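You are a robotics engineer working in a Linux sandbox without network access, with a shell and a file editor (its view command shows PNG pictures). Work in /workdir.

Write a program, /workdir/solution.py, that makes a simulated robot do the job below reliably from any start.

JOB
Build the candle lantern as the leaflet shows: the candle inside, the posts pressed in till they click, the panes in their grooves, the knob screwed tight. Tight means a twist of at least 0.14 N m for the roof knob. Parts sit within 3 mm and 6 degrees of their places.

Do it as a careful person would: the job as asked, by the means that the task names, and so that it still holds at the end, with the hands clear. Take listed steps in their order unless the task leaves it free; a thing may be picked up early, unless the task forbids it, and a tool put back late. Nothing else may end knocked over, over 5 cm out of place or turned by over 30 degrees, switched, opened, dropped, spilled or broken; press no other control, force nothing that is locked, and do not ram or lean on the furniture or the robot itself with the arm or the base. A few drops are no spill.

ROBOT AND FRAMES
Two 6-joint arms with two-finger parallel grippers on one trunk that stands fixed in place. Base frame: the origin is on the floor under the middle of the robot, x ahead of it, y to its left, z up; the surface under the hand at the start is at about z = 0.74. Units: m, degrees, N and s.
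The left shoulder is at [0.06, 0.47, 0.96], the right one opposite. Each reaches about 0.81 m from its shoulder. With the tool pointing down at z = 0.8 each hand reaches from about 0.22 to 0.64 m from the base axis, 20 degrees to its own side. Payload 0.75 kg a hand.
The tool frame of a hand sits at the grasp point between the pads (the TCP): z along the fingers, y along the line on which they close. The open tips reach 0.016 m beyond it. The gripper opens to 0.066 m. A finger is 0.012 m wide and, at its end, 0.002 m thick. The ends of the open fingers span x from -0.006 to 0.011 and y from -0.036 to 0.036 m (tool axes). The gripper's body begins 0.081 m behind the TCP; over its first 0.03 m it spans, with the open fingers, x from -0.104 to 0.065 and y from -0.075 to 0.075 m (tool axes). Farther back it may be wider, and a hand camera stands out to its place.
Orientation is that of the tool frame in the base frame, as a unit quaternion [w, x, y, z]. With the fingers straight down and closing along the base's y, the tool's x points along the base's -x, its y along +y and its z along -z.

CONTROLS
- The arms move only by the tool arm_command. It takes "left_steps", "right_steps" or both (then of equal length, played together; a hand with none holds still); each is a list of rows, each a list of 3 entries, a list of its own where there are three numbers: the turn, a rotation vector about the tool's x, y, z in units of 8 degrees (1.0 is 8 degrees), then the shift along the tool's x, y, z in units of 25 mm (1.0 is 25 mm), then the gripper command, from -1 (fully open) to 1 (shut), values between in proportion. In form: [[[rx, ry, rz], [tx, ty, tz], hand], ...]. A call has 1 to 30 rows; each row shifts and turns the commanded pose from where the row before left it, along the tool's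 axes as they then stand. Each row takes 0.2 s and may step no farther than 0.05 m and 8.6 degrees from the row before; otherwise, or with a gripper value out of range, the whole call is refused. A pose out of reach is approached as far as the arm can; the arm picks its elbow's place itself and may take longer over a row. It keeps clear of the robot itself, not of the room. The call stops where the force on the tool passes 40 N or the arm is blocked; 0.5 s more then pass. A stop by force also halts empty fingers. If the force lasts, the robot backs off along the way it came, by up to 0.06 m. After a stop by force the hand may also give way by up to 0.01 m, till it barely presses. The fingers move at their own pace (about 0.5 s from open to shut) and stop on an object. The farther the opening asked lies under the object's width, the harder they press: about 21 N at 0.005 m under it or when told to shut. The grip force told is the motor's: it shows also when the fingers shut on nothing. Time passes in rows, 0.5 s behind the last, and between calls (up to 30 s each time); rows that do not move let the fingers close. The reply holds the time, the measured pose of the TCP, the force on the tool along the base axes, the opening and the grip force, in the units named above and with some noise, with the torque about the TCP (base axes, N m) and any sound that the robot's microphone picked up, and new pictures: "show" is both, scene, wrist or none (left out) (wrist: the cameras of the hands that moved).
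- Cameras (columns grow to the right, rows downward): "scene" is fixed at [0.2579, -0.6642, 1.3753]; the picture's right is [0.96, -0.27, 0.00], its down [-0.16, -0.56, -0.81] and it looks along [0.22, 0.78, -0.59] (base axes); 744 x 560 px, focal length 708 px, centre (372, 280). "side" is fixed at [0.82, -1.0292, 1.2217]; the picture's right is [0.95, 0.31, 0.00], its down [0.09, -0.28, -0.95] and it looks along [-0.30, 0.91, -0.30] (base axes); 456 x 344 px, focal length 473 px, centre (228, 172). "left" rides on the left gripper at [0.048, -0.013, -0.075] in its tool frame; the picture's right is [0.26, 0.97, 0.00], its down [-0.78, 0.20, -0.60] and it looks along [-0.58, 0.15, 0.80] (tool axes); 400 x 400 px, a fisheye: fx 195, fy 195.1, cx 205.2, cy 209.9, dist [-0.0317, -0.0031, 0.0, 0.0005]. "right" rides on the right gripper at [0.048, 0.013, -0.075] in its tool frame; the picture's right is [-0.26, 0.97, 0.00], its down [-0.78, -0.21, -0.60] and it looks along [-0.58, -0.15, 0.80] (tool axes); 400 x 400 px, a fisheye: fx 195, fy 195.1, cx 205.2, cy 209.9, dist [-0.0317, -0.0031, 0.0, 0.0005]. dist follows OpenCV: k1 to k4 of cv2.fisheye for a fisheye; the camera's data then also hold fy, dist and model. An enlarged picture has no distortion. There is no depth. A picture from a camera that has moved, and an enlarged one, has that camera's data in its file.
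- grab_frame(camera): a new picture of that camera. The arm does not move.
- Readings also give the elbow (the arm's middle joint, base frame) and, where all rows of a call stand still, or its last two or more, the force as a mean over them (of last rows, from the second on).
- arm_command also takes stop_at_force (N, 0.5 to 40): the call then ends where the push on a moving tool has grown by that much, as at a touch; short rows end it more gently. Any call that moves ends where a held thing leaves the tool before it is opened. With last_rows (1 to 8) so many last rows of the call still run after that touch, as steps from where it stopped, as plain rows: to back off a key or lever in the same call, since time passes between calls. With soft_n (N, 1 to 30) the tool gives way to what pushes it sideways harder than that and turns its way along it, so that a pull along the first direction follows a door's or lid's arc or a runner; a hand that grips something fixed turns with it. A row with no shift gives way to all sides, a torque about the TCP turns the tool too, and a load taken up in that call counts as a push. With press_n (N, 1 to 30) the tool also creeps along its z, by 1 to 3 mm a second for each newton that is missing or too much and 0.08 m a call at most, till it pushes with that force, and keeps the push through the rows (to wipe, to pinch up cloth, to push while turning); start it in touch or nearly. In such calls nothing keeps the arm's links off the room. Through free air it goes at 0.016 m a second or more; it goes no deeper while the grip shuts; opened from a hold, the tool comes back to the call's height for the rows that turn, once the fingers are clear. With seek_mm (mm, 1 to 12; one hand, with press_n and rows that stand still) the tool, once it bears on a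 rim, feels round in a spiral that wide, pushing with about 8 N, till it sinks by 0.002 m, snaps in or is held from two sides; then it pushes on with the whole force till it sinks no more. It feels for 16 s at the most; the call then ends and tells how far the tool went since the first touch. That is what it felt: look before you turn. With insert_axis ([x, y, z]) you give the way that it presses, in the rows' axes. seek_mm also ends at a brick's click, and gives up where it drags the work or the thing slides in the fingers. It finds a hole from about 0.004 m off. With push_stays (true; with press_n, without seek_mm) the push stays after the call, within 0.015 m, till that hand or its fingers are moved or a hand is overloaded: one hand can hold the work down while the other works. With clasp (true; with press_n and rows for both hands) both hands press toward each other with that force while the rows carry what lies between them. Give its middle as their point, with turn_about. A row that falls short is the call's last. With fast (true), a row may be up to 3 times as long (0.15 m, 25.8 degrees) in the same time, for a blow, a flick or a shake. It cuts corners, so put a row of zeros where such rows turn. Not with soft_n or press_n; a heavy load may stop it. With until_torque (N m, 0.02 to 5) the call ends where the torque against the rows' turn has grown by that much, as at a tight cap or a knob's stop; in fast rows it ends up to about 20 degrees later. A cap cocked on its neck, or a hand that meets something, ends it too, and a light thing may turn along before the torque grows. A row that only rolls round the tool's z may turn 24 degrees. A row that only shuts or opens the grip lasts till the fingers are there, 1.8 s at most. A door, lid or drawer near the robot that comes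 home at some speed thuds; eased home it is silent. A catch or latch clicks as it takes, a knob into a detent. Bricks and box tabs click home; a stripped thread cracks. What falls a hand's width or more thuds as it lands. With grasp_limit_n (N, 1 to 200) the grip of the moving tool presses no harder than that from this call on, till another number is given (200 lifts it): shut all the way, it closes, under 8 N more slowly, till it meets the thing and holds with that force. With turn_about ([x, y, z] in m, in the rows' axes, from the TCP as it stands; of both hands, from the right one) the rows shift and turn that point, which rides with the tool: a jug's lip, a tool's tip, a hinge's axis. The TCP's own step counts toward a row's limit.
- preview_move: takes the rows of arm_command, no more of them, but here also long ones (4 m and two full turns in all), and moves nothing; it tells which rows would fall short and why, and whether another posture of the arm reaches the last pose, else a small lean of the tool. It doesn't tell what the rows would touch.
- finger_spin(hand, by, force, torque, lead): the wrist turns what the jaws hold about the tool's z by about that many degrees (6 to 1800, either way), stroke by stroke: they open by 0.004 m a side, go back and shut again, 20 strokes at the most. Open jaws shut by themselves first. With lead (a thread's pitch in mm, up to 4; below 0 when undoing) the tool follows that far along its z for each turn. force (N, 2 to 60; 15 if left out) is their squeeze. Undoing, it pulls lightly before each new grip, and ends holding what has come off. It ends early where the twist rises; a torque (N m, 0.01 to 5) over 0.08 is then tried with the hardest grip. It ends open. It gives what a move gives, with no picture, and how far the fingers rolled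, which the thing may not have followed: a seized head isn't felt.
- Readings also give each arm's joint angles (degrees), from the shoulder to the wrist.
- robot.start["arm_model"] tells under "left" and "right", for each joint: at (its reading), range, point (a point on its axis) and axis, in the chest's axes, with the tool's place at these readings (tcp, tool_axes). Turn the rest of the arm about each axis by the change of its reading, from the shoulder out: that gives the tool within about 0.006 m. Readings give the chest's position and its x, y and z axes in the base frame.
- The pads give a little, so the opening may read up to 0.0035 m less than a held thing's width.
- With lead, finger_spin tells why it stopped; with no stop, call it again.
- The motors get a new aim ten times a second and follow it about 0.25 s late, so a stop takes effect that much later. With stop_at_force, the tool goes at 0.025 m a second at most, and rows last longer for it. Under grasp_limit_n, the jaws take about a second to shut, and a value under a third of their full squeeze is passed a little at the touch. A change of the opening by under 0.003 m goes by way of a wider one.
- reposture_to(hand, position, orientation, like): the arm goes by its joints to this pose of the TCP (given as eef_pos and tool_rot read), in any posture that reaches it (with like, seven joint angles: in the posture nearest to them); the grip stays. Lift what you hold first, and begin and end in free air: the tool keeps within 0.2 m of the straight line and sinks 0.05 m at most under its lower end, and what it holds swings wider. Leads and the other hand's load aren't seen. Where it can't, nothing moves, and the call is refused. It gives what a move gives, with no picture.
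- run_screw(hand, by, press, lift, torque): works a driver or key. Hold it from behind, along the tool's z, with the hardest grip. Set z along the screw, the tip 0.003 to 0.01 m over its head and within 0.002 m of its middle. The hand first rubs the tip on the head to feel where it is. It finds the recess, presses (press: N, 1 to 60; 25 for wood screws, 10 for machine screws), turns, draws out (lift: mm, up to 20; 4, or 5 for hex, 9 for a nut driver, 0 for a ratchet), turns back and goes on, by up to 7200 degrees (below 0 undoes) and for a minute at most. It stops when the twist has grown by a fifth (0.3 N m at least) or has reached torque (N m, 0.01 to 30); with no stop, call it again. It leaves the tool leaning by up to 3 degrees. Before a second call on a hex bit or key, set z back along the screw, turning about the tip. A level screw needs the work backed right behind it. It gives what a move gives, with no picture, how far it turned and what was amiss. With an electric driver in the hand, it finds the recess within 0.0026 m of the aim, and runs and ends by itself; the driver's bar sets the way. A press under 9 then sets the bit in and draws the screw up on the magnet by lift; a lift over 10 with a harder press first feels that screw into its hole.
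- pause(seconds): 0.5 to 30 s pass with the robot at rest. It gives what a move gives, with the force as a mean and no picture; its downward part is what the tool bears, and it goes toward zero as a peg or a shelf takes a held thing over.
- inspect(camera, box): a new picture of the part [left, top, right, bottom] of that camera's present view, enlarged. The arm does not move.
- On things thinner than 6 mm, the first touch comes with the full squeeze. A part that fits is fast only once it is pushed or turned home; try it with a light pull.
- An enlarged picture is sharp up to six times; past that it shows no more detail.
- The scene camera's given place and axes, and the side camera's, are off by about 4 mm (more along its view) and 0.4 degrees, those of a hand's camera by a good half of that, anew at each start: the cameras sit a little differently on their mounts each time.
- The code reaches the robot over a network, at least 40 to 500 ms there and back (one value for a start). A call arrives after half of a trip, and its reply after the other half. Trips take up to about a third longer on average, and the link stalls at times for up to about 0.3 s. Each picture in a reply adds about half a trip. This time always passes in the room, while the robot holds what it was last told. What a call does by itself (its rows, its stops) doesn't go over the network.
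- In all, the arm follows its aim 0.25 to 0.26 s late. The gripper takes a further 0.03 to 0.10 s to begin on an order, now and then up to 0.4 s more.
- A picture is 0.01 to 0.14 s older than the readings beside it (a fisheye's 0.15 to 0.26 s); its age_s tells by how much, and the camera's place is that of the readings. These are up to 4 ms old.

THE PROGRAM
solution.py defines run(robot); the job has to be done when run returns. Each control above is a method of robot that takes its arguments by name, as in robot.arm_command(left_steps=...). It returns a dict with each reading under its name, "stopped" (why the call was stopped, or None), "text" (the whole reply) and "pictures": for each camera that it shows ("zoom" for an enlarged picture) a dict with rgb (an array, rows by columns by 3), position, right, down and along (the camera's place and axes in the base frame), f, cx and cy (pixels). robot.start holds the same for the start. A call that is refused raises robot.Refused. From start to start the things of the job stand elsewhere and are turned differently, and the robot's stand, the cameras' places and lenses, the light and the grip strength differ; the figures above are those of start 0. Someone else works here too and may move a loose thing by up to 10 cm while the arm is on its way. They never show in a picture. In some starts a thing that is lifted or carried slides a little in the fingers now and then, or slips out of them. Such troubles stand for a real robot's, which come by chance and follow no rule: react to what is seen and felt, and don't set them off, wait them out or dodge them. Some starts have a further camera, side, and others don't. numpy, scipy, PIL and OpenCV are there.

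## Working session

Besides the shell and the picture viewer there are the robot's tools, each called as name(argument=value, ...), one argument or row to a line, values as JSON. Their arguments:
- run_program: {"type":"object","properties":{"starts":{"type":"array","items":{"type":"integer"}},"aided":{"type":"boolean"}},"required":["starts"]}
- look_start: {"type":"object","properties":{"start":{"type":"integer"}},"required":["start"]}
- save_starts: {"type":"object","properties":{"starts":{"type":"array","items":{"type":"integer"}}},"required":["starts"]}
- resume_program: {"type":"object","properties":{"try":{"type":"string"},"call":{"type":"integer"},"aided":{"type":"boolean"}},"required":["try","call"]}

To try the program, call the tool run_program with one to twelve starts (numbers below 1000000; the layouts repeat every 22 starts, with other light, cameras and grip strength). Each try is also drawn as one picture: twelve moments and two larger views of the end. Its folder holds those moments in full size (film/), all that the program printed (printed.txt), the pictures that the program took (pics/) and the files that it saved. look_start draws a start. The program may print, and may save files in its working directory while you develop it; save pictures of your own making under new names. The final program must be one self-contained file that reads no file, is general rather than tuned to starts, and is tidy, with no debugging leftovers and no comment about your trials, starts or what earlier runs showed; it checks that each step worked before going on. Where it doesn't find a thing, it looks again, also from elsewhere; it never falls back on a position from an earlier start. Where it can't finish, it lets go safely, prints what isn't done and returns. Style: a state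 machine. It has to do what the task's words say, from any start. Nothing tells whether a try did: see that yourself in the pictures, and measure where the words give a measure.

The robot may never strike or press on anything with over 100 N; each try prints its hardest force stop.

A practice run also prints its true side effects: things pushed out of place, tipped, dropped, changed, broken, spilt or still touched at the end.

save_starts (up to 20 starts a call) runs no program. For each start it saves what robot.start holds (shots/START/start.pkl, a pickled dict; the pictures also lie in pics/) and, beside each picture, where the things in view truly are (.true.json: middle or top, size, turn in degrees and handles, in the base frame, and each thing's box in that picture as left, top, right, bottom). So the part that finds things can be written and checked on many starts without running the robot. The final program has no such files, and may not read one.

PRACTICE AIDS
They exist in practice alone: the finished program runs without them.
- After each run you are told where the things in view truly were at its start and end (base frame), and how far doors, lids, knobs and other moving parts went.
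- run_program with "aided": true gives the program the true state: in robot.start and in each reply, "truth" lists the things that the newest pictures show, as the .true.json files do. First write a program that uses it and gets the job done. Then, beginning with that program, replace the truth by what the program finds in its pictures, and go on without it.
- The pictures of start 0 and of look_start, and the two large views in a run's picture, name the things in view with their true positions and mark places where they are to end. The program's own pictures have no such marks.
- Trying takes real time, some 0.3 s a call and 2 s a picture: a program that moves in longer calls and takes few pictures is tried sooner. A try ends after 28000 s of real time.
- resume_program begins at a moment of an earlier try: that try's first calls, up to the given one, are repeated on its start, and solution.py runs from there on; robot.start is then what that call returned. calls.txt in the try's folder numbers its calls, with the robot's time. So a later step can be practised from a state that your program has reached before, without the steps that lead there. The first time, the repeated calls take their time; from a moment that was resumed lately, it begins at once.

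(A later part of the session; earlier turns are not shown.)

```bash
cd /workdir && cat src/40_arm.py src/70_work.py
```

```text
# ---------------------------------------------------------------- the arms

UPPER_ARM, FOREARM, WRIST = 0.30594, 0.3, 0.1998
TOOL_AXES = np.array([[0, 0, 1.0], [0, 1, 0], [-1, 0, 0]])
JOINT_LOW = np.array([-150, -150, 16, -110, 14, -170]) * DEG
JOINT_HIGH = np.array([150, -9.2, 150, 110, 122, 170]) * DEG
STIFFNESS = np.array([4.0, 5.0, 4.5, 2.0, 2.8, 1.0]) / DEG
FULL_OPENING = 0.066


class Trouble(Exception):
    """A step did not go as planned; the state machine looks again and decides anew."""


def forward(q):
    """The tool's pose from the shoulder."""
    upper = rot_z(q[0]) @ rot_y(q[1])
    lower = upper @ rot_y(q[2])
    hand = lower @ rot_x(q[3]) @ rot_y(q[4]) @ rot_x(q[5])
    return pose(UPPER_ARM * upper[:, 0] + FOREARM * lower[:, 0] + WRIST * hand[:, 0], hand @ TOOL_AXES)


def backward(T):
    """The elbow-up joint angles for a tool pose from the shoulder; the elbow is straight where it is too far."""
    x, y, z = T[:3, 3] - WRIST * T[:3, 2]
    bend = (x * x + y * y + z * z - UPPER_ARM ** 2 - FOREARM ** 2) / (2 * UPPER_ARM * FOREARM)
    elbow = math.acos(min(1.0, max(-1.0, bend)))
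    swing = math.atan2(y, x)
    lift = -math.atan2(z, math.hypot(x, y)) - math.atan2(FOREARM * math.sin(elbow), UPPER_ARM + FOREARM * math.cos(elbow))
    M = (rot_z(swing) @ rot_y(lift + elbow)).T @ T[:3, :3] @ TOOL_AXES.T
    return np.array([swing, lift, elbow, math.atan2(M[1, 0], -M[2, 0]), math.acos(min(1.0, max(-1.0, M[0, 0]))),
                     math.atan2(M[0, 1], M[0, 2])])


def pointing(heading, pitch=0.0):
    """The tool's axes with the fingers down, leaning by pitch toward heading and closing across it."""
    return rot_z(heading) @ rot_y(-pitch) @ np.diag([-1.0, 1, -1])


def levers(q):
    """How the tool shifts and turns along its own axes for a turn of each joint."""
    here = forward(q)
    return np.stack([gap(here, forward(q + d)) for d in np.eye(6) * 1e-6], axis=1) / 1e-6


class Friction:
    """Learns where the joints come to rest: at their aim plus sag, short of it by drag in the way they came."""

    REVERSAL = np.array([0.08, 0.1, 0.15, 0.12, 0.15, 0.12]) * DEG
    DRIFT = np.r_[0.2, 0.4, 0.4, 0.4, 0.4, 0.4, 0.02, 0.08, 0.04, 0.02, 0.02, 0.02] * DEG
    SCATTER = np.r_[[0.5 * MM] * 3, [0.17 * DEG] * 3]

    def __init__(self):
        self.sag = np.array([0, 0.65, 0, 0, 0, 0]) * DEG
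        self.drag = np.array([0.14, 0.78, 0.36, 0.2, 0.25, 0.15]) * DEG
        self.doubt = np.diag((2 * self.DRIFT) ** 2)

    def forget(self, share):
        self.doubt += np.diag(self.DRIFT ** 2) * min(share, 1.0)

    def learn(self, q, miss, ways):
        back = np.linalg.inv(levers(q))
        noise = back @ np.diag(self.SCATTER ** 2) @ back.T + np.diag((0.4 * self.REVERSAL) ** 2)
        H = np.hstack([np.eye(6), -np.diag(ways)])
        gain = self.doubt @ H.T @ np.linalg.inv(H @ self.doubt @ H.T + noise)
        step = gain @ miss
        self.sag = self.sag + step[:6]
        self.drag = np.clip(self.drag + step[6:], 0, 1.5 * DEG)
        self.doubt = self.doubt - gain @ H @ self.doubt


class Arm:
    """Moves one arm in true poses. Its flaws are the offsets of its joints, its root and its camera."""

    spread = np.r_[[3 * DEG] * 6, [3 * MM] * 3, [0.2 * DEG] * 3, [2.5 * MM] * 3, [0.3 * DEG] * 3]
    jitter = np.r_[[0.25 * MM] * 3, [0.07 * DEG] * 3]

    def __init__(self, robot, name):
        self.robot, self.name = robot, name
        self.side = 1 if name == "left" else -1
        self.shoulder = pose((0.06, 0.47 * self.side, 0.96))
        self.flaws = np.zeros(len(self.spread))
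        self.held = self.grasped = None
        self.asked = FULL_OPENING
        self.snaps = 0
        self._read(robot.start)
        self.mount = inv(self.shoulder @ forward(self.q)) @ View(robot.start["pictures"][name]).T
        self.friction = Friction()
        self.aim = self.shoulder @ forward(self.q - self.friction.sag)

    def _read(self, reply):
        w, x, y, z = reply[self.name + "_tool_rot"]
        read = pose(reply[self.name + "_eef_pos"], Rotation.from_quat([x, y, z, w]).as_matrix())
        self.q = backward(inv(self.shoulder) @ read)
        self.opening = reply[self.name + "_gripper_width"]
        self.force = np.array(reply[self.name + "_contact_force"])
        self.twist = float(np.dot(reply[self.name + "_torque"], -self.tool[:3, 2]))
        self.snaps += "snap" in reply.get("text", "")

    def tool_at(self, q, flaws=None):
        flaws = self.flaws if flaws is None else flaws
        return nudged(self.shoulder, flaws[6:12]) @ forward(q + flaws[:6])

    def camera_at(self, q, flaws=None):
        flaws = self.flaws if flaws is None else flaws
        return nudged(self.tool_at(q, flaws) @ self.mount, flaws[12:])

    @property
    def tool(self):
        return self.tool_at(self.q)

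    def joints(self, T):
        return backward(inv(nudged(self.shoulder, self.flaws[6:12])) @ T) - self.flaws[:6]

    def slack(self, T):
        """How far the joint nearest to its limit is from it, in radians; below zero out of reach."""
        q = self.joints(T)
        return float(min((q - JOINT_LOW).min(), (JOINT_HIGH - q).min()))

    def heading_to(self, point):
        return math.atan2(point[1] - self.shoulder[1, 3], point[0] - self.shoulder[0, 3])

    # -- commands

    def _row(self, step):
        grip = float(np.clip(1 - 2 * self.asked / FULL_OPENING, -1, 1))
        return [(step[3:] / (8 * DEG)).tolist(), (step[:3] / (25 * MM)).tolist(), grip]

    def _send(self, rows, options):
        """Plays the rows. True if they ended early at the torque that the options ask for."""
        size = math.ceil(len(rows) / math.ceil(len(rows) / 30))
        for first in range(0, len(rows), size):
            reply = self.robot.arm_command(**{self.name + "_steps": rows[first:first + size]}, **options)
            self._read(reply)
            if reply["stopped"]:
                self.aim = self.shoulder @ forward(self.q)
                if "until_torque" in options and "torque" in reply["stopped"]:
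                    return True
                raise Trouble(f"the {self.name} arm {reply['stopped']}")
        return False

    def _aim_at(self, path, options):
        """Aims at the joint angles of the path, one row for each, more where a step is too long."""
        rows = []
        for q in path:
            goal = self.shoulder @ forward(q - self.friction.sag)
            step = gap(self.aim, goal)
            for left in range(max(1, math.ceil(max(norm(step[:3]) / 0.048, norm(step[3:]) / (8.3 * DEG)))), 0, -1):
                step = gap(self.aim, goal) / left
                rows.append(self._row(step))
                self.aim = nudged(self.aim, step)
        self._send(rows, options)

    def _bend(self, q, force):
        """How much farther the soft joints must aim for the tool to push with that force."""
        return levers(q)[:3].T @ self.tool_at(q)[:3, :3].T @ force / STIFFNESS

    def follow(self, path, free=True, push=None, pull=None, **options):
        """Follows a path of joint angles, each aimed at beyond its friction.

        In free air the miss at its end teaches the friction. push is a force that builds up at the end of the path;
        pull is one that is kept up all the way.
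        """
        friction, ways, aims = self.friction, np.zeros(6), []
        for before, q in zip([self.q] + path, path):
            ways = np.clip(ways + (q - before) / friction.REVERSAL, -1, 1)
            aims.append(q + friction.drag * ways)
        friction.forget(0.004 + np.abs(path[-1] - self.q).max() / (40 * DEG))
        if pull is not None:
            aims = [aim + self._bend(path[-1], pull) for aim in aims + aims[-1:]]
        elif push is not None:
            count = 2 + int(norm(push) / 2)
            aims += [aims[-1] + self._bend(path[-1], push) * min(1.0, k / count) for k in range(1, count + 3)]
        else:
            aims += aims[-1:] * 2 + path[-1:]
        self._aim_at(aims, options)
        if free:
            friction.learn(self.q, self.q - path[-1], ways)

    def haul(self, way):
        """Drags what the fingers pinch along tool poses, pulling the harder the more it lags. Gives the last lag."""
        pull = np.zeros(3)
        for k, T in enumerate(way + way[-1:] * 6):
            self.follow(self.line(self.tool, T, 0.02), free=False, pull=pull)
            lag = (T[:3, 3] - self.tool[:3, 3]) * (1, 1, 0)
            print("    haul", k, (lag * 1000).round(1), "dz %.1f" % ((self.tool[2, 3] - T[2, 3]) * 1000), pull.round(1), self.force, round(self.opening * 1000, 1))  #D
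            if norm(lag) > 0.04 or (k >= len(way) - 1 and norm(lag) < 0.003):
                break
            pull = pull + 280 * lag
            pull *= min(1.0, 20 / max(norm(pull), 1e-9))
        return norm(lag)

    def roll(self, angle, step, rests=0, **options):
        """Turns the last joint alone. True if a torque that the options ask for has ended the turn."""
        count = max(1, math.ceil(abs(angle) / step))
        self.aim = self.aim @ pose(R=rot_z(angle))
        rows = [self._row(np.r_[np.zeros(5), angle / count])] * count + [self._row(np.zeros(6))] * rests
        return self._send(rows, options)

    def relax(self):
        """Stops pushing."""
        self._aim_at([self.q] * 2, {})

    def grip(self, opening, **options):
        self.asked = min(opening, FULL_OPENING)
        self._send([self._row(np.zeros(6))] * 3, options)

    def line(self, start, end, pace):
        """Joint angles along a straight line, so many metres to the row."""
        step = gap(start, end)
        count = max(1, math.ceil(max(norm(step[:3]) / pace, norm(step[3:]) / (4 * pace))))
        return [self.joints(nudged(start, step * k / count)) for k in range(1, count + 1)]

    def glide(self, T, pace=0.01, **how):
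        self.follow(self.line(self.tool, T, pace), **how)

    def settle(self, T, within, height, point=(0, 0, 0), tries=6):
        """Comes to rest at T in free air, with that point of the tool's frame so near to its place."""
        for attempt in range(tries + 1):
            miss = apply(T, point) - apply(self.tool, point)
            if (norm(miss[:2]) < within and abs(miss[2]) < height and norm(gap(self.tool, T)[3:]) < 0.8 * DEG
                    or attempt == tries):
                return miss
            self.glide(T, 0.008)

    # -- pictures

    def hand_solids(self, T, opening):
        fingers = [(FINGERS[side], T @ pose((0, side * opening / 2, 0))) for side in (-1, 1)]
        return fingers + [(PALM, T), (LENSES[self.side], T)]

    def _placed(self, data):
        view = View(data)
        view.owner, view.q = self, backward(inv(self.shoulder) @ view.T @ inv(self.mount))
        view.T = self.camera_at(view.q)
        view.blockers = self.hand_solids(self.tool_at(view.q), self.opening)[:3]
        return view

    def look(self):
        return self._placed(self.robot.grab_frame(camera=self.name)["pictures"][self.name])

    def zoom(self, view, points):
        """An enlarged picture round those points of the view."""
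        return self._placed(self.robot.inspect(camera=self.name, box=view.box(points))["pictures"]["zoom"])


class Watcher:
    """A camera that is fixed in the room. Its flaws are the error of its given pose."""

    spread = np.r_[4 * MM, 4 * MM, 8 * MM, [0.4 * DEG] * 3]
    jitter = np.r_[[0.05 * MM] * 3, [0.005 * DEG] * 3]

    def __init__(self, robot, name):
        self.robot, self.name = robot, name
        self.flaws = np.zeros(6)

    def camera_at(self, given, flaws=None):
        return nudged(given, self.flaws if flaws is None else flaws)

    def _placed(self, data):
        view = View(data)
        view.owner, view.q = self, view.T
        view.T = self.camera_at(view.q)
        return view

    def look(self):
        return self._placed(self.robot.grab_frame(camera=self.name)["pictures"][self.name])

    def zoom(self, view, points):
        return self._placed(self.robot.inspect(camera=self.name, box=view.box(points))["pictures"]["zoom"])


# ---------------------------------------------------------------- handling

ON_TABLE = np.r_[0.01, 0.01, 0.3 * MM, 0.1 * DEG, 0.1 * DEG, 6 * DEG]
FIRM_HOLD = np.r_[1.5 * MM, 0.8 * MM, 0.8 * MM, 0.3 * DEG, 0.5 * DEG, 0.3 * DEG]
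LOOSE_HOLD = np.r_[3 * MM, 0.8 * MM, 3 * MM, 0.3 * DEG, 4 * DEG, 0.3 * DEG]
SLIPS = np.array([pose((x * MM, 0, z * MM), rot_y(tip * DEG))
                  for x in range(-8, 9) for z in range(-8, 17, 2) for tip in range(-15, 16)])
SURVEY = ((0.40, 0.22, 0.99, 0, 25), (0.50, 0.16, 0.97, -35, 15), (0.36, 0.10, 1.00, 40, 30), (0.47, 0.02, 0.98, 5, 35),
          (0.33, 0.03, 0.98, -30, 15), (0.54, 0.24, 1.00, 30, 5), (0.42, 0.14, 1.02, -55, 25))


def alone(thing):
    return [(thing.shape, np.eye(4))]


def top_of(thing):
    return apply(thing.T, thing.shape.corners)[:, 2].max() + (0.009 if thing.kind in ("post", "roof") else 0)


class Worker:
    """The two arms, the room's camera and the picture of the table that they share."""

    def __init__(self, robot):
        self.robot = robot
        self.arms = [Arm(robot, "left"), Arm(robot, "right")]
        self.scene = Watcher(robot, "scene")
        self.world = World()

    def other(self, arm):
        return self.arms[arm is self.arms[0]]

    def rest_pose(self, arm):
        return pose((0.28, 0.48, 1.0), pointing(0)) if arm.side > 0 else pose((0.25, -0.70, 1.0), pointing(-50 * DEG))

    def park(self, arm):
        if apart(arm.tool, self.rest_pose(arm)) > 0.05:
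            arm.follow(plan_path(self.world, arm, self.rest_pose(arm), 0.04))

    def travel(self, arm, goal):
        self.park(self.other(arm))
        arm.follow(plan_path(self.world, arm, goal, 0.025 if arm.held else 0.04))

    def rise(self, arm, height, pace=0.01):
        arm.glide(within_reach(arm, lifted(arm.tool, height)), pace, free=False)

    def survey_views(self, arm):
        views = []
        for x, y, z, heading, pitch in SURVEY:
            point = (x, y * arm.side, z)
            self.travel(arm, pose(point, pointing(arm.heading_to(point) + heading * DEG * arm.side, pitch * DEG)))
            views.append(arm.look())
        return views

    def track(self, views, thing, without=None):
        """Brings the place of a thing on the table, with all that rides on it, up to date."""
        root = thing.root
        group, others = self.world.group(root, without)
        fit = refine(views, group, root.T, ON_TABLE, others)
        if fit.support < 0.6:
            start, _ = sweep(views, group, root.T, 0.02, 0.001, np.arange(-9, 10, 3) * DEG, others)
            fit = max(fit, refine(views, group, start, ON_TABLE, others), key=lambda f: f.support)
        print("  track", root.kind, round(fit.support, 2), fit.count, fmt(gap(root.T, fit.T)))  #D
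        if fit.support < 0.55 or fit.count < 15:
            raise Trouble(f"the {root.kind} is not where it was")
        root.put(on_table(place_of(fit.T)))

    def check_hold(self, arm, views):
        """Brings the held part's place in the fingers up to date; it may have slid or tipped between the pads."""
        thing = arm.held
        group, others = [(thing.shape, arm.grasped)], self.world.solids([thing])
        fit = refine(views, group, arm.tool, FIRM_HOLD, others, reaches=(8, 6, 4, 2.5, 2))
        print("  hold", round(fit.support, 2), fit.count, fmt(gap(arm.tool, fit.T)), round(arm.opening * 1000, 1))  #D
        if fit.support < 0.8:
            poses = arm.tool @ SLIPS
            start = poses[sum(Outline(view, group, arm.tool, others).scores(poses, 2) for view in views).argmax()]
            slid = refine(views, group, start, LOOSE_HOLD, others)
            print("   slid?", round(slid.support, 2), fmt(gap(arm.tool, slid.T)))  #D
            if slid.support > max(0.6, fit.support + 0.08):
                arm.grasped = inv(arm.tool) @ slid.T @ arm.grasped
                thing.put(arm.tool @ arm.grasped, arm)
                return slid
        thing.put(fit.T @ arm.grasped, arm)
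        return fit

    def pinch(self, carry):
        """Goes over the part, looks where it is, comes down and shuts the fingers on it."""
        thing, arm, grip = carry.thing, carry.arm, carry.grip
        height = max(0.04, top_of(thing) + 0.035 - (thing.T @ carry.grasp)[2, 3])
        arm.asked = grip.opening
        self.travel(arm, within_reach(arm, lifted(thing.T @ carry.grasp, height)))
        view = arm.look()
        self.track([view], thing)
        dev_others(self, view, thing)  #D
        arm.settle(within_reach(arm, lifted(thing.T @ carry.grasp, height - 0.012)), 2 * MM, 3 * MM, tries=2)
        miss = arm.settle(thing.T @ carry.grasp, 0.8 * MM, 1.5 * MM, tries=3)
        arm.grip(0.0, grasp_limit_n=200)
        print("  pinch", thing.kind, "miss", (miss * 1000).round(1), "opening %.1f" % (arm.opening * 1000))  #D
        if not -4.5 * MM < arm.opening - grip.width < 3 * MM:
            raise Trouble(f"the fingers missed the {thing.kind}")

    def take(self, carry):
        thing, arm = carry.thing, carry.arm
        self.pinch(carry)
        off = gap(arm.tool, thing.T @ carry.grasp) * (1, 0, 1, 0, 1, thing.kind == "roof")
        arm.held, arm.grasped = thing, nudged(np.eye(4), off) @ inv(carry.grasp)
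        thing.put(arm.tool @ arm.grasped, arm)

    def withdraw(self, carry):
        """Opens the fingers and draws them up clear of the part."""
        arm = carry.arm
        arm.relax()
        arm.grip(carry.grip.opening)
        arm.held = None
        self.rise(arm, max(0.03, top_of(carry.thing) + 0.045 - arm.tool[2, 3]))
```

```bash
cd /workdir && cat src/60_plan.py
```

```text
# ---------------------------------------------------------------- grasps and paths

class Grip:
    """How a part is held and set in (mm, degrees, N).

    width: across the pads; height: of the pinch on the part; depth: of the pinch along the fingers from the TCP;
    folds: the part's symmetry about its axis; play: how much wider the fingers open; sink: how far the part slides
    into its seat, under that push; spots: where it may be pinched; twists: of the pads against its faces.
    """

    def __init__(self, width, height, depth, folds, play, sink=0, push=0, spots=((0, 0),), twists=(0,), steepest=40):
        self.width, self.height, self.depth, self.sink = width * MM, height * MM, depth * MM, sink * MM
        self.push = push
        self.turns = np.arange(folds) * 2 * math.pi / folds
        self.pitches = np.arange(0, steepest + 1, 10) * DEG
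        self.ways = [pose((x * MM, y * MM, 0), rot_z(twist * DEG)) for x, y in spots for twist in twists]
        self.opening = min(FULL_OPENING, self.width + play * MM)

    def tool(self, pitch, way):
        """The tool's pose in the part's frame."""
        corner = max(0.0, self.depth - 0.009) * math.sin(pitch)
        reach = self.depth + max(0.0, pitch - 40 * DEG) * 0.015
        return way @ pose((0, 0, self.height + corner), pointing(0, pitch)) @ pose((0, 0, -reach))


ROUND = 18
GRIPS = {
    "socket": Grip(46, 12.5, 12, ROUND, play=14, sink=RECESS_DEPTH, push=6),
    "candle": Grip(39, 42, 2, ROUND, play=18, sink=13, push=6, steepest=50),
    "post": Grip(18, 72, 2, 4, play=12, sink=TENON, push=14),
    "pane": Grip(3, 84, 2, 2, play=15, sink=POST_TOP, push=5, spots=((0, 0), (8, 0), (16, 0))),
    "frame": Grip(22, 7.5, 11, 4, play=14, sink=9, push=8, spots=((0, -44), (0, 44))),
    "roof": Grip(34, 46, 8, 4, play=18, sink=SPIGOT, push=7, twists=(0, 45)),
    "knob": Grip(26.6, 14.5, 8, ROUND, play=16, sink=9, push=4, steepest=50),
}
HANDLES = {
    "base": Grip(42.3, 20.5, 16, 4, play=12, spots=((0, -44.85), (0, 44.85))),
    "post": Grip(18, 56, 2, 4, play=12, steepest=20),
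    "pane": Grip(3, 56, 6, 2, play=13),
}


class Carry:
    """A planned move of a part: the arm, the tool's pose in the part's frame, and where the part is to go."""

    def __init__(self, merit, thing, grip, arm, grasp, goal):
        self.merit, self.thing, self.grip, self.arm, self.grasp, self.goal = merit, thing, grip, arm, grasp, goal


def spun(T, angle):
    return T @ pose(R=rot_z(angle))


def best_stance(arm, tools, rise, opening, obstacles, above=0.0):
    """Of the tool poses, the one with the most reach to spare and room around it, up to rise above it.

    Returns its merit, from 0 to 1, and its number, or None if none has a merit above the given one.
    """
    ranked = []
    for k, T in enumerate(tools):
        slack = min(arm.slack(T), arm.slack(lifted(T, rise)))
        if slack > 0:
            sideways = abs(arm.joints(T)[5]) / math.pi
            ranked.append((min(1.0, 0.3 + slack / (28 * DEG)) * (1 - 0.25 * sideways ** 2), k))
    best = None
    for ease, k in sorted(ranked, reverse=True):
        room = 1.0
        for height in (0.0, 0.025, 0.06):
            if ease * room > above:
                hand = arm.hand_solids(lifted(tools[k], height), opening)
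                room = min(room, (clearance(hand[:2], obstacles) + 0.001) / 0.012,
                           (min(clearance(hand[2:], obstacles), *room_clearance(hand[2:])) - 0.003) / 0.016)
        if ease * room > above:
            above, best = ease * room, (ease * room, k)
    return best


def plan_carry(world, arms, thing, goals, sink=0.0, pitches=None, beside=(), drag=False):
    """The best way to take the thing to one of the goals; beside are things that the fingers may come near.

    With drag, the thing is a handle: it keeps its turn, and what it stands in comes along.
    """
    grip = (HANDLES if drag else GRIPS)[thing.kind]
    here = world.solids([thing, *beside])
    there = world.solids([*world.members(thing.root), *beside]) if drag else here
    best = None
    for pitch in grip.pitches if pitches is None else pitches:
        for arm in arms:
            for way in grip.ways:
                liking = 1 - 0.5 * pitch - 10 * way[0, 3]
                tool = grip.tool(pitch, way)
                grasps = [spun(np.eye(4), angle) @ tool for angle in grip.turns]
                for choice in np.arange(len(grasps)).reshape((-1, 1) if drag else (1, -1)):
                    floor = (best.merit if best else 0.03) / liking
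                    take = best_stance(arm, [thing.T @ grasps[k] for k in choice], 0.03, grip.opening, here, floor)
                    if take is None:
                        continue
                    ends = [spun(goal, angle) for goal in goals for angle in grip.turns[choice]]
                    leave = best_stance(arm, [end @ tool for end in ends], sink + 0.02, grip.opening, there, floor)
                    if leave is not None:
                        k = choice[take[1]]
                        best = Carry(min(take[0], leave[0]) * liking, thing, grip, arm, grasps[k],
                                     spun(ends[leave[1]], -grip.turns[k]))
    return best


def within_reach(arm, T):
    """T, drawn toward the shoulder as far as the arm needs."""
    for _ in range(60):
        q = arm.joints(T)
        if q[2] > JOINT_LOW[2] and q[1] < JOINT_HIGH[1]:
            break
        T = shifted(T, unit((arm.shoulder[:3, 3] - T[:3, 3]) * (1, 1, 0)) * 0.004)
    return T


def plan_path(world, arm, goal, pace):
    """Joint angles that lead up, over and down to goal, no higher than the things in the way demand."""
    start = arm.tool
    held = [thing for thing in world.things if thing.root.parent is arm]
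    obstacles = world.solids(held)

    def room(T):
        bodies = arm.hand_solids(T, arm.asked if not held else arm.opening)
        bodies += [(thing.shape, T @ inv(start) @ thing.T) for thing in held]
        return min(clearance(bodies, obstacles), *room_clearance(bodies))

    needed = min(0.03, 0.9 * max(room(start), 0.01), 0.9 * max(room(goal), 0.01))
    best = None
    for height in np.arange(min(start[2, 3], goal[2, 3]), 1.13, 0.025):
        up, down = (within_reach(arm, lifted(T, max(0.0, height - T[2, 3]))) for T in (start, goal))
        first, last = arm.joints(up), arm.joints(down)
        count = 1 + int(max(norm(up[:3, 3] - down[:3, 3]) / pace, np.abs(last - first).max() / (4 * pace)))
        shares = (1 - np.cos(np.linspace(0, math.pi, count + 3)[1:])) / 4 + np.linspace(0, 0.5, count + 3)[1:]
        over = [first + (last - first) * share for share in shares]
        spare = 1.0
        for q, share in zip(over, shares):
            far = min(share, 1 - share) * norm(up[:3, 3] - down[:3, 3])
            spare = min(spare, room(arm.tool_at(q)) - min(0.03, needed + 0.3 * far))
            if spare < (best[0] if best else -1.0):
                break
        else:
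            best = (spare, arm.line(start, up, pace) + over + arm.line(down, goal, 0.6 * pace))
            if spare >= 0:
                break
    return best[1] if best else arm.line(start, goal, 0.6 * pace)


# ---------------------------------------------------------------- laying out the work

SHOULDERS = np.array([[0.06, 0.47], [0.06, -0.47]])
UPRIGHT_REACH = 0.551
RACK_SHIFT, RACK_TURN = 0.037, 21 * DEG
ASIDE_COSTS = {"socket": 1.0, "candle": 1.2, "knob": 0.7, "frame": 2.2, "roof": 3.5}
HAUL_COST, BARRED = 1.3, 100.0


class Haul:
    """A way (x, y, yaw) on which to drag a thing over the table, and the parts that stand on it."""

    def __init__(self, thing, way, blockers, cost):
        self.thing, self.way, self.blockers, self.cost = thing, way, blockers, cost
        self.stays = np.allclose(way[0], way[-1])
        self.goal = on_table(way[-1])
        self.carry = None


def place_of(T):
    return np.array([T[0, 3], T[1, 3], yaw_of(T)])


def on_table(place):
    return upright(place[0], place[1], TABLE, place[2])


def footprint(thing):
    return apply(thing.T, np.vstack([thing.shape.points[::4], thing.shape.corners]))[:, :2]


def box_distances(places, shape, points):
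    """How far each of the points lies from the shape's outer box at each place (x, y, yaw)."""
    x, y = (points[:, k] - places[..., k, None] for k in (0, 1))
    c, s = np.cos(places[..., 2, None]), np.sin(places[..., 2, None])
    hx, hy, _ = shape.corners.max(0)
    return np.hypot(np.maximum(np.abs(c * x + s * y) - hx, 0), np.maximum(np.abs(c * y - s * x) - hy, 0))


def gaps(places, shape, thing):
    if np.linalg.norm(places[..., :2] - thing.T[:2, 3], axis=-1).min() > shape.radius + thing.shape.radius + 0.04:
        return np.full(places.shape[:-1], 0.04)
    return box_distances(places, shape, footprint(thing)).min(-1)


def edge_spare(places, shape):
    """How far the shape at each place keeps from the table's near edge."""
    hx, hy, _ = shape.corners.max(0)
    return places[..., 0] - hx * np.abs(np.cos(places[..., 2])) - hy * np.abs(np.sin(places[..., 2])) - TABLE_EDGE


def wrist_distance(centres, yaws):
    """How far from the left shoulder the wrist is when a pane that stands so is held with a fair lean."""
    lean = 0.085 * np.stack([np.cos(yaws), np.sin(yaws)], axis=-1)
    return np.minimum(*(np.linalg.norm(centres + side * lean - SHOULDERS[0], axis=-1) for side in (-1, 1)))


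def reach_cost(spare, ample):
    return np.maximum(ample - spare, 0) / 0.016 + np.maximum(0.004 - spare, 0) / 0.002


def site_costs(places):
    """How hard it is for the arms to build with the base at each place."""
    xy, yaw = places[..., :2], places[..., 2]
    left, right = (np.linalg.norm(xy - shoulder, axis=-1) for shoulder in SHOULDERS)
    spare = [UPRIGHT_REACH - np.minimum(left, right), 0.695 - right, edge_spare(places, SHAPES["base"]) + 0.024]
    for a in yaw + np.arange(4).reshape(-1, *[1] * yaw.ndim) * math.pi / 2:
        spare.append(0.57 - wrist_distance(xy + POST_SPAN * MM * np.stack([np.sin(a), -np.cos(a)], axis=-1), a))
    return reach_cost(np.min(spare, axis=0), 0.028) + 3.0 * (left > UPRIGHT_REACH)


def ranked_hauls(world, thing, ends, bows, costs, room):
    """The cheapest hauls along bowed ways to those ends. The first end is where the thing stands."""
    start = place_of(thing.T)
    share = np.linspace(0, 1, 9)[:, None, None]
    across = (ends - start)[:, [1, 0, 2]] * (1, -1, 0) * bows[:, None]
    ways = (start + (ends - start) * share + across * 4 * share * (1 - share)).transpose(1, 0, 2)
    moves = np.arange(len(ends)) > 0
    costs = costs + moves * (HAUL_COST + np.abs(bows) + 3 * np.linalg.norm((ends - start) * (1, 1, 0.1), axis=1))
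    blocked = {}
    for other in world.roots():
        if other is not thing:
            near = gaps(ways, thing.shape, other)
            blocked[other] = moves & ((near.min(1) < np.minimum(0.012, near[:, 0] - 0.002)) | (near[:, -1] < room))
            costs += np.where(blocked[other], ASIDE_COSTS.get(other.kind, BARRED),
                              moves * np.maximum(2.2 * room - near[:, -1], 0) * 15)
    return [Haul(thing, ways[k], [other for other in blocked if blocked[other][k]], costs[k])
            for k in np.argsort(costs)[:30] if k == 0 or costs[k] < BARRED]


def base_hauls(world):
    """Ways to sites where the left hand can stand upright over the lantern and both hands reach it."""
    base = world.one("base")
    start = place_of(base.T)
    grid = np.array(np.meshgrid(np.arange(0.31, 0.48, 0.01), np.arange(-0.09, 0.16, 0.01),
                                start[2] + np.arange(-45, 46, 15) * DEG, np.arange(-0.3, 0.31, 0.15))).reshape(4, -1).T
    grid = grid[site_costs(grid[:, :3]) % 3.0 < 1.0]
    grid = np.vstack([np.r_[start, 0], grid[site_costs(grid[:, :3]) < 4.0]])
    return ranked_hauls(world, base, grid[:, :3], grid[:, 3], site_costs(grid[:, :3]), 0.017)


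def rack_ends(rack, shifts, turns):
    """Where the rack stands, and places that it may take: those so shifted and turned from its home."""
    start, home = place_of(rack.T), place_of(rack.home)
    ends = np.array([(x, y, turn_) for x, y in shifts for turn_ in turns]) + home
    ends[:, 2] = start[2] + wrap(ends[:, 2] - start[2])
    return np.vstack([start, ends[edge_spare(ends, rack.shape) > -0.012]]), home


def pane_rack_hauls(world):
    """Ways that bring the farthest pane in the rack within the left arm's reach."""
    rack = world.one("pane rack")
    steps = np.arange(-0.036, 0.037, 0.006)
    ends, home = rack_ends(rack, [(x, y) for x in steps for y in steps if math.hypot(x, y) < RACK_SHIFT],
                           np.linspace(-RACK_TURN, RACK_TURN, 15))
    across = np.stack([-np.sin(ends[:, 2]), np.cos(ends[:, 2])], axis=-1)
    spare = np.min([np.ones(len(ends))] + [0.592 - wrist_distance(ends[:, :2] + across * pane.local[1, 3], ends[:, 2])
                                           for pane in world.children(rack)], axis=0)
    strays = np.square(np.c_[ends[:, :2] - home[:2], wrap(ends[:, 2] - home[2])] / (RACK_SHIFT, RACK_SHIFT, RACK_TURN))
    costs = reach_cost(spare, 0.024) + 0.3 * strays.sum(1)
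    return ranked_hauls(world, rack, ends, np.zeros(len(ends)), costs, 0.005)


def post_rack_hauls(world):
    """Shifts of the post rack, ranked by how well they make room for the base and the pane rack."""
    rack, base = world.one("post rack"), world.one("base")
    shifts = [RACK_SHIFT * np.array([math.cos(a), math.sin(a)]) for a in np.arange(12) * math.pi / 6]
    ends, _ = rack_ends(rack, shifts, [0.0])
    hauls = ranked_hauls(world, rack, ends, np.zeros(len(ends)), np.zeros(len(ends)), 0.008)
    before, least = (rack.T, base.T), math.inf
    for haul in hauls:
        if haul.cost + HAUL_COST < least:
            rack.put(haul.goal)
            site = base_hauls(world)[0]
            base.put(site.goal)
            haul.cost += site.cost + pane_rack_hauls(world)[0].cost
            least = min(least, haul.cost)
            rack.put(before[0])
            base.put(before[1])
        else:
            haul.cost = math.inf
    return sorted(hauls, key=lambda haul: haul.cost)


def plan_haul(world, arms, hauls):
    """The first of the hauls for which a hand finds a good hold; None if staying is better."""
    for haul in hauls:
        if haul.stays:
            break
        thing = haul.thing
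        carries = [plan_carry(world, arms, handle, [haul.goal @ inv(thing.T) @ handle.T], beside=haul.blockers, drag=True)
                   for handle in ([thing] if thing.kind == "base" else world.children(thing))]
        haul.carry = max(filter(None, carries), key=lambda carry: carry.merit, default=None)
        if haul.carry and haul.carry.merit > 0.15:
            return haul
    return None


def free_spots(world, thing, kept=None):
    """Poses on bare table with finger room for the thing, off the way of a haul that is to be kept free."""
    half = thing.shape.corners[:, :2].max()
    places = np.array(np.meshgrid(np.arange(TABLE_EDGE + 0.012 + half, 0.64, 0.02), np.arange(half - 0.26, 0.45, 0.02),
                                  [yaw_of(thing.T)])).reshape(3, -1).T
    others = [other for other in world.roots() if other is not thing]
    free = np.all([gaps(places, thing.shape, other) > 0.02 for other in others], axis=0)
    ways = [(other.shape, place_of(other.T)[None]) for other in others]
    for shape, way in ways + ([(kept.thing.shape, kept.way)] if kept else []):
        free &= box_distances(way, shape, places).min(0) > half + 0.03
    return [on_table(place) for place in places[free]]


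def plan_relay(world, arms, thing, spots):
    """A carry to one of the spots, the earlier in the list the better."""
    best = None
    for arm in arms:
        near = [T for T in spots if apart(T, arm.shoulder) < 0.68]
        for first in range(0, min(len(near), 60), 6):
            carry = plan_carry(world, [arm], thing, near[first:first + 6])
            if carry and (best is None or carry.merit > best.merit + 0.05):
                best = carry
            if carry and carry.merit > 0.5 - first / 60:
                break
    return best


def plan_aside(world, arms, thing, kept=None):
    """A carry to a free spot nearby from which the thing can be taken again."""
    def detour(T):
        return apart(T, thing.T) + 3 * max(0.0, min(apart(T, arm.shoulder) for arm in arms) - 0.56)
    return plan_relay(world, arms, thing, sorted(free_spots(world, thing, kept), key=detour))


def plan_handover(world, arms, thing, taker):
    """A carry to a free spot where the taker gets a better hold of the thing."""
    base = world.one("base")
    spots = sorted((T for T in free_spots(world, thing) if apart(T, thing.T) > 0.03),
                   key=lambda T: apart(T, thing.T) + 3 * max(0.0, 0.17 - apart(T, base.T)))
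    for reach in (0.56, 0.67):
        carry = plan_relay(world, arms, thing, [T for T in spots if 0.25 < apart(T, taker.shoulder) < reach])
        if carry:
            return carry
    return None
```

```bash
cd /workdir && cat src/90_machine.py
```

```text
# ---------------------------------------------------------------- the job

SEATED = np.r_[2 * MM, 2 * MM, 2 * MM, 3 * DEG, 3 * DEG, 3 * DEG]
ON_STUD = np.r_[0.5 * MM, 0.5 * MM, 5 * MM, 0.5 * DEG, 0.5 * DEG, 0.1 * DEG]
BESIDE = {"socket": ("base",), "candle": ("base", "socket"), "frame": ("post", "pane"), "roof": ("frame",),
          "knob": ("roof",)}
ROLL_RANGE = 160 * DEG
TIGHT = 0.2


class Seat:
    """A place in the lantern, in the base's frame (mm), and the part that sits in it."""

    def __init__(self, kind, x, y, z, quarter=0):
        self.kind, self.local, self.part = kind, upright(x * MM, y * MM, z * MM, quarter * math.pi / 2), None


def lantern_seats():
    top = BASE_TOP + POST_TOP
    return [Seat("socket", 0, 0, BASE_TOP - RECESS_DEPTH), Seat("candle", 0, 0, BASE_TOP - RECESS_DEPTH + SOCKET_FLOOR),
            *(Seat("post", sx * POST_SPAN, sy * POST_SPAN, BASE_TOP) for sx, sy in CORNERS),
            *(Seat("pane", x * POST_SPAN, y * POST_SPAN, BASE_TOP, x) for x, y in ((0, 1), (1, 0), (0, -1), (-1, 0))),
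            Seat("frame", 0, 0, top), Seat("roof", 0, 0, top + FRAME_TOP - SPIGOT),
            Seat("knob", 0, 0, top + FRAME_TOP - SPIGOT + CHIMNEY_TOP)]


class Job:
    """A carry under way. Its goal rides with the holder, if it has one; it fills the seat, if it has one."""

    def __init__(self, carry, holder=None, sink=0.0, seat=None):
        self.carry, self.arm, self.thing = carry, carry.arm, carry.thing
        self.holder, self.sink, self.seat = holder, sink, seat
        self.local = inv(holder.T) @ carry.goal if holder else carry.goal
        self.tries = 0

    @property
    def goal(self):
        return self.holder.T @ self.local if self.holder else self.local

    def tool(self, height):
        """The tool's pose that holds the part so high over its goal."""
        return lifted(self.goal, height) @ inv(self.thing.local)

    @property
    def height(self):
        return self.thing.T[2, 3] - self.goal[2, 3]


class Builder(Worker):
    """The state machine. Each state is a method that returns the name of the next."""

    def __init__(self, robot):
        super().__init__(robot)
        self.seats = lantern_seats()
        self.job = self.haul = None
        self.hauls = self.troubles = 0
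        self.tight = False

    def work(self, state="survey"):
        while state:
            dev_state(self, state)  #D
            try:
                state = getattr(self, state)()
            except Trouble as trouble:
                print(f"{state}: {trouble}")
                self.troubles += 1
                state = "recover" if self.troubles < 4 else "finish"

    @property
    def base(self):
        return self.world.one("base")

    def open_seats(self):
        """The empty seats of the step that is due, the farthest from the left shoulder first."""
        empty = [seat for seat in self.seats if seat.part is None]
        return sorted((seat for seat in empty if seat.kind == empty[0].kind),
                      key=lambda seat: -apart(self.base.T @ seat.local, self.arms[0].shoulder))

    def spare_parts(self, kind):
        """The parts of a kind that are not yet built in, the nearest to the left shoulder first."""
        used = [seat.part for seat in self.seats]
        return sorted((thing for thing in self.world.all(kind) if thing not in used),
                      key=lambda thing: apart(thing.T, self.arms[0].shoulder))

    # -- choosing

    def decide(self):
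        self.job = None
        seats = self.open_seats()
        if not seats:
            return "inspect"
        self.haul = self.due_haul(seats[0].kind)
        if self.haul and not self.haul.blockers:
            return "drag"
        if self.haul:
            carry = plan_aside(self.world, self.arms, self.haul.blockers[0], self.haul)
            self.job = carry and Job(carry)
        else:
            self.job = self.due_job(seats)
        if self.job is None:
            raise Trouble(f"no way found to go on with the {seats[0].kind}")
        return "fetch"

    def due_haul(self, kind):
        planners = {"socket": (post_rack_hauls, base_hauls), "pane": (pane_rack_hauls,)}.get(kind, ())
        if self.hauls < 8:
            for planner in planners:
                haul = plan_haul(self.world, self.arms, planner(self.world))
                if haul:
                    return haul
        return None

    def due_job(self, seats):
        """A carry into one of the seats, or else to a spot on the table from where that will be possible."""
        kind, base = seats[0].kind, self.base
        grip, arms, pitches = GRIPS[kind], self.arms, None
        if kind == "knob":
            arms = [arm for arm in arms if apart(base.T, arm.shoulder) < UPRIGHT_REACH + 0.012]
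            pitches = [0.0]
        beside = [thing for thing in self.world.members(base) if thing.kind in BESIDE.get(kind, ())]
        parts, best = self.spare_parts(kind), None
        for seat in seats:
            for part in parts:
                carry = plan_carry(self.world, arms, part, [base.T @ seat.local], grip.sink, pitches, beside)
                if carry and (best is None or carry.merit > best.carry.merit):
                    best = Job(carry, base, grip.sink, seat)
                if best and best.carry.merit > 0.25:
                    return best
        if parts and arms and kind in ASIDE_COSTS and (best is None or kind == "knob"):
            carry = plan_handover(self.world, self.arms, parts[0], min(arms, key=lambda arm: apart(parts[0].T, arm.shoulder)))
            return Job(carry) if carry else best
        return best

    # -- moving the base and the racks

    def drag(self):
        thing, carry, way = self.haul.thing, self.haul.carry, self.haul.way
        arm = carry.arm
        print("  drag", thing.kind, (way[-1] - way[0]) / (MM, MM, DEG), "merit", round(carry.merit, 2), arm.name, show(carry.grasp))  #D
        self.hauls += 1
        self.pinch(carry)
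        link = inv(thing.T) @ arm.tool
        length = np.linalg.norm(np.diff(way, axis=0) * (1, 1, 0.12), axis=1).sum()
        shares = np.linspace(0, 1, 2 + int(length / 0.011))[1:]
        places = np.array([np.interp(shares, np.linspace(0, 1, len(way)), column) for column in way.T]).T
        try:
            lag = arm.haul([on_table(place) @ link for place in places])
        finally:
            thing.put(on_table(place_of(arm.tool @ inv(link))))
        self.withdraw(carry)
        self.track([arm.look()], thing)
        print("  dragged, off", (place_of(thing.T) - way[-1]) / (MM, MM, DEG))  #D
        if lag > 0.015:
            raise Trouble(f"the {thing.kind} did not follow")
        return "decide"

    # -- carrying a part

    def fetch(self):
        job = self.job
        print("  plan", job.thing.kind, "seat" if job.seat else "table", round(job.carry.merit, 2), job.arm.name, show(job.thing.T @ job.carry.grasp), "->", show(job.goal @ job.carry.grasp))  #D
        self.take(job.carry)
        self.rise(job.arm, 0.03, 0.005)
        self.check_hold(job.arm, [job.arm.look()])
        if job.seat and job.thing.kind == "knob":
            job.local = spun(job.local, job.arm.joints(job.tool(0))[5] + ROLL_RANGE - 10 * DEG)
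        return "carry"

    def carry(self):
        job = self.job
        self.travel(job.arm, within_reach(job.arm, job.tool(job.sink + 0.02)))
        return "align"

    def look_at_job(self):
        """Measures the held part and its holder in the same pictures. Gives how far that shifted the tool's goal."""
        job, arm, thing = self.job, self.job.arm, self.job.thing
        before, views = job.tool(0), [arm.look()]
        if thing.kind in ("post", "pane"):
            views.append(arm.zoom(views[0], apply(thing.T, thing.shape.corners[thing.shape.corners[:, 2] < 0.02])))
        if job.holder:
            self.track(views, job.holder)
        self.check_hold(arm, views)
        return apart(before @ thing.local, job.tool(0) @ thing.local)

    def align(self):
        job = self.job
        tip = (0, 0, -TENON * MM if job.thing.kind == "post" else 0)
        self.look_at_job()
        job.arm.settle(job.tool(job.sink + 0.008), 1.5 * MM, 2 * MM, apply(job.thing.local, tip), tries=3)
        for _ in range(3 if job.holder else 0):
            shift = self.look_at_job()
            miss = job.arm.settle(job.tool(job.sink + 0.006), 0.5 * MM, 2 * MM, apply(job.thing.local, tip))
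            print("  aligned", round(shift * 1000, 2), (miss * 1000).round(2), "off", fmt(gap(job.goal, job.thing.T)))  #D
            if shift < 1.2 * MM:
                break
        return "insert"

    def lower(self, height, pace=0.003, push=None):
        """Lowers the held part to that height over its goal. Gives by how much it stayed above that."""
        job = self.job
        job.arm.glide(job.tool(height), pace, free=False, push=None if push is None else -UP * push)
        print("  lower %.1f push %s:" % (height * 1000, push), fmt(gap(job.goal, job.thing.T)), job.arm.force, round(job.arm.opening * 1000, 1))  #D
        return job.height - height

    def insert(self):
        job = self.job
        if job.holder is None:
            self.lower(0.0, push=4)
            return "release"
        home = {"post": self.press_post, "pane": self.slide_pane, "knob": self.start_knob}.get(job.thing.kind, self.set_in)
        if home():
            return "screw" if job.thing.kind == "knob" else "release"
        job.tries += 1
        job.arm.glide(job.tool(job.sink + 0.012), 0.005, free=False)
        if job.tries >= 4:
            raise Trouble(f"the {job.thing.kind} does not go in")
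        return "align"

    def set_in(self):
        self.lower(0.0)
        return self.lower(0.0, push=self.job.carry.grip.push) < min(3 * MM, 0.6 * self.job.sink)

    def press_post(self):
        arm, snaps = self.job.arm, self.job.arm.snaps
        if self.lower(0.003) > 0.006 and self.lower(0.003, push=6) > 0.006:
            return False
        for push in (self.job.carry.grip.push, 20, 26):
            self.lower(0.0, push=push)
            if arm.snaps > snaps:
                return True
        return False

    def slide_pane(self):
        job = self.job
        if self.lower(job.sink - 0.011) > 0.005 and self.lower(job.sink - 0.011, push=3) > 0.005:
            return False
        self.look_at_job()
        off = gap(job.goal, job.thing.T)
        print("  entered", fmt(off))  #D
        if abs(off[1]) + 0.04 * abs(off[5]) > 0.005 or job.height > job.sink - 0.004:
            return False
        return self.lower(job.sink / 2, 0.006) < 0.008 and self.lower(0.002, 0.006) < 0.008 and self.set_in()

    def start_knob(self):
        return self.lower(0.006, push=self.job.carry.grip.push) < 3.5 * MM

    def release(self):
        job, thing = self.job, self.job.thing
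        thing.put(job.goal, job.holder)
        self.withdraw(job.carry)
        view = job.arm.look()
        if job.holder is None:
            self.track([view], thing)
            return "decide"
        self.track([view], job.holder, without=thing)
        fit = refine([view], alone(thing), thing.T, SEATED, self.world.solids([thing]))
        print("  seated", round(fit.support, 2), fit.count, fmt(gap(thing.T, fit.T)), "doubt", fmt(fit.doubt))  #D
        if job.seat:
            job.seat.part = thing
        return "decide"

    # -- the knob

    def regrip_knob(self, roll, squeeze=None):
        """Opens the fingers, turns the wrist back to that roll and centres it on the knob. Gives the knob's height."""
        job, arm, knob = self.job, self.job.arm, self.job.thing
        if arm.held:
            knob.put(lifted(job.goal, job.height), job.holder)
        arm.grip(job.carry.grip.opening)
        arm.held = None
        arm.roll(roll - arm.q[5], 23 * DEG, rests=1)
        view = arm.look()
        self.track([view], job.holder, without=knob)
        fit = refine([view], alone(knob), knob.T, ON_STUD, self.world.solids([knob]))
        print("  knob", round(fit.support, 2), fit.count, fmt(gap(job.goal, fit.T)))  #D
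        if fit.support < 0.5:
            raise Trouble("the knob is not on its stud")
        knob.put(lifted(job.goal, fit.T[2, 3] - job.goal[2, 3]), job.holder)
        goal = knob.T @ job.carry.grip.tool(0.0, np.eye(4))
        miss = arm.settle(spun(goal, arm.q[5] - arm.joints(goal)[5]), 0.8 * MM, 1.5 * MM, tries=3)
        print("  centred", (miss * 1000).round(1))  #D
        return job.height

    def screw(self):
        arm = self.job.arm
        for _ in range(14):
            arm.grip(0.0, grasp_limit_n=12)
            snug = arm.roll(ROLL_RANGE - arm.q[5], 20 * DEG, until_torque=0.1)
            print("  stroke", snug, "q5 %.0f" % (arm.q[5] / DEG), round(arm.twist, 2), arm.force, round(arm.opening * 1000, 1))  #D
            height = self.regrip_knob(-ROLL_RANGE)
            if snug and height < 2.5 * MM:
                return "tighten"
        raise Trouble("the knob does not run down")

    def tighten(self):
        job, arm = self.job, self.job.arm

        def twists(count):
            for _ in range(count):
                arm.roll(1.5 * DEG, 2 * DEG, rests=3)
                yield arm.twist

        idle = np.mean(list(twists(5))[1:])
        arm.grip(0.0, grasp_limit_n=200)
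        felt = [0.0]
        for twist in twists(60):
            felt.append(twist - idle)
            if np.mean(felt[-2:]) > TIGHT or (len(felt) > 8 and min(felt[-7:]) > 0.16):
                self.tight = True
                break
        print("  tighten idle", round(idle, 3), np.round(felt, 2).tolist())  #D
        self.withdraw(job.carry)
        if not self.tight:
            raise Trouble("the knob does not come tight")
        job.seat.part = job.thing
        return "decide"

    # -- the end

    def inspect(self):
        return "finish"

    def finish(self):
        for arm in self.arms:
            self.park(arm)
        return None


def run(robot):
    Builder(robot).work()
```

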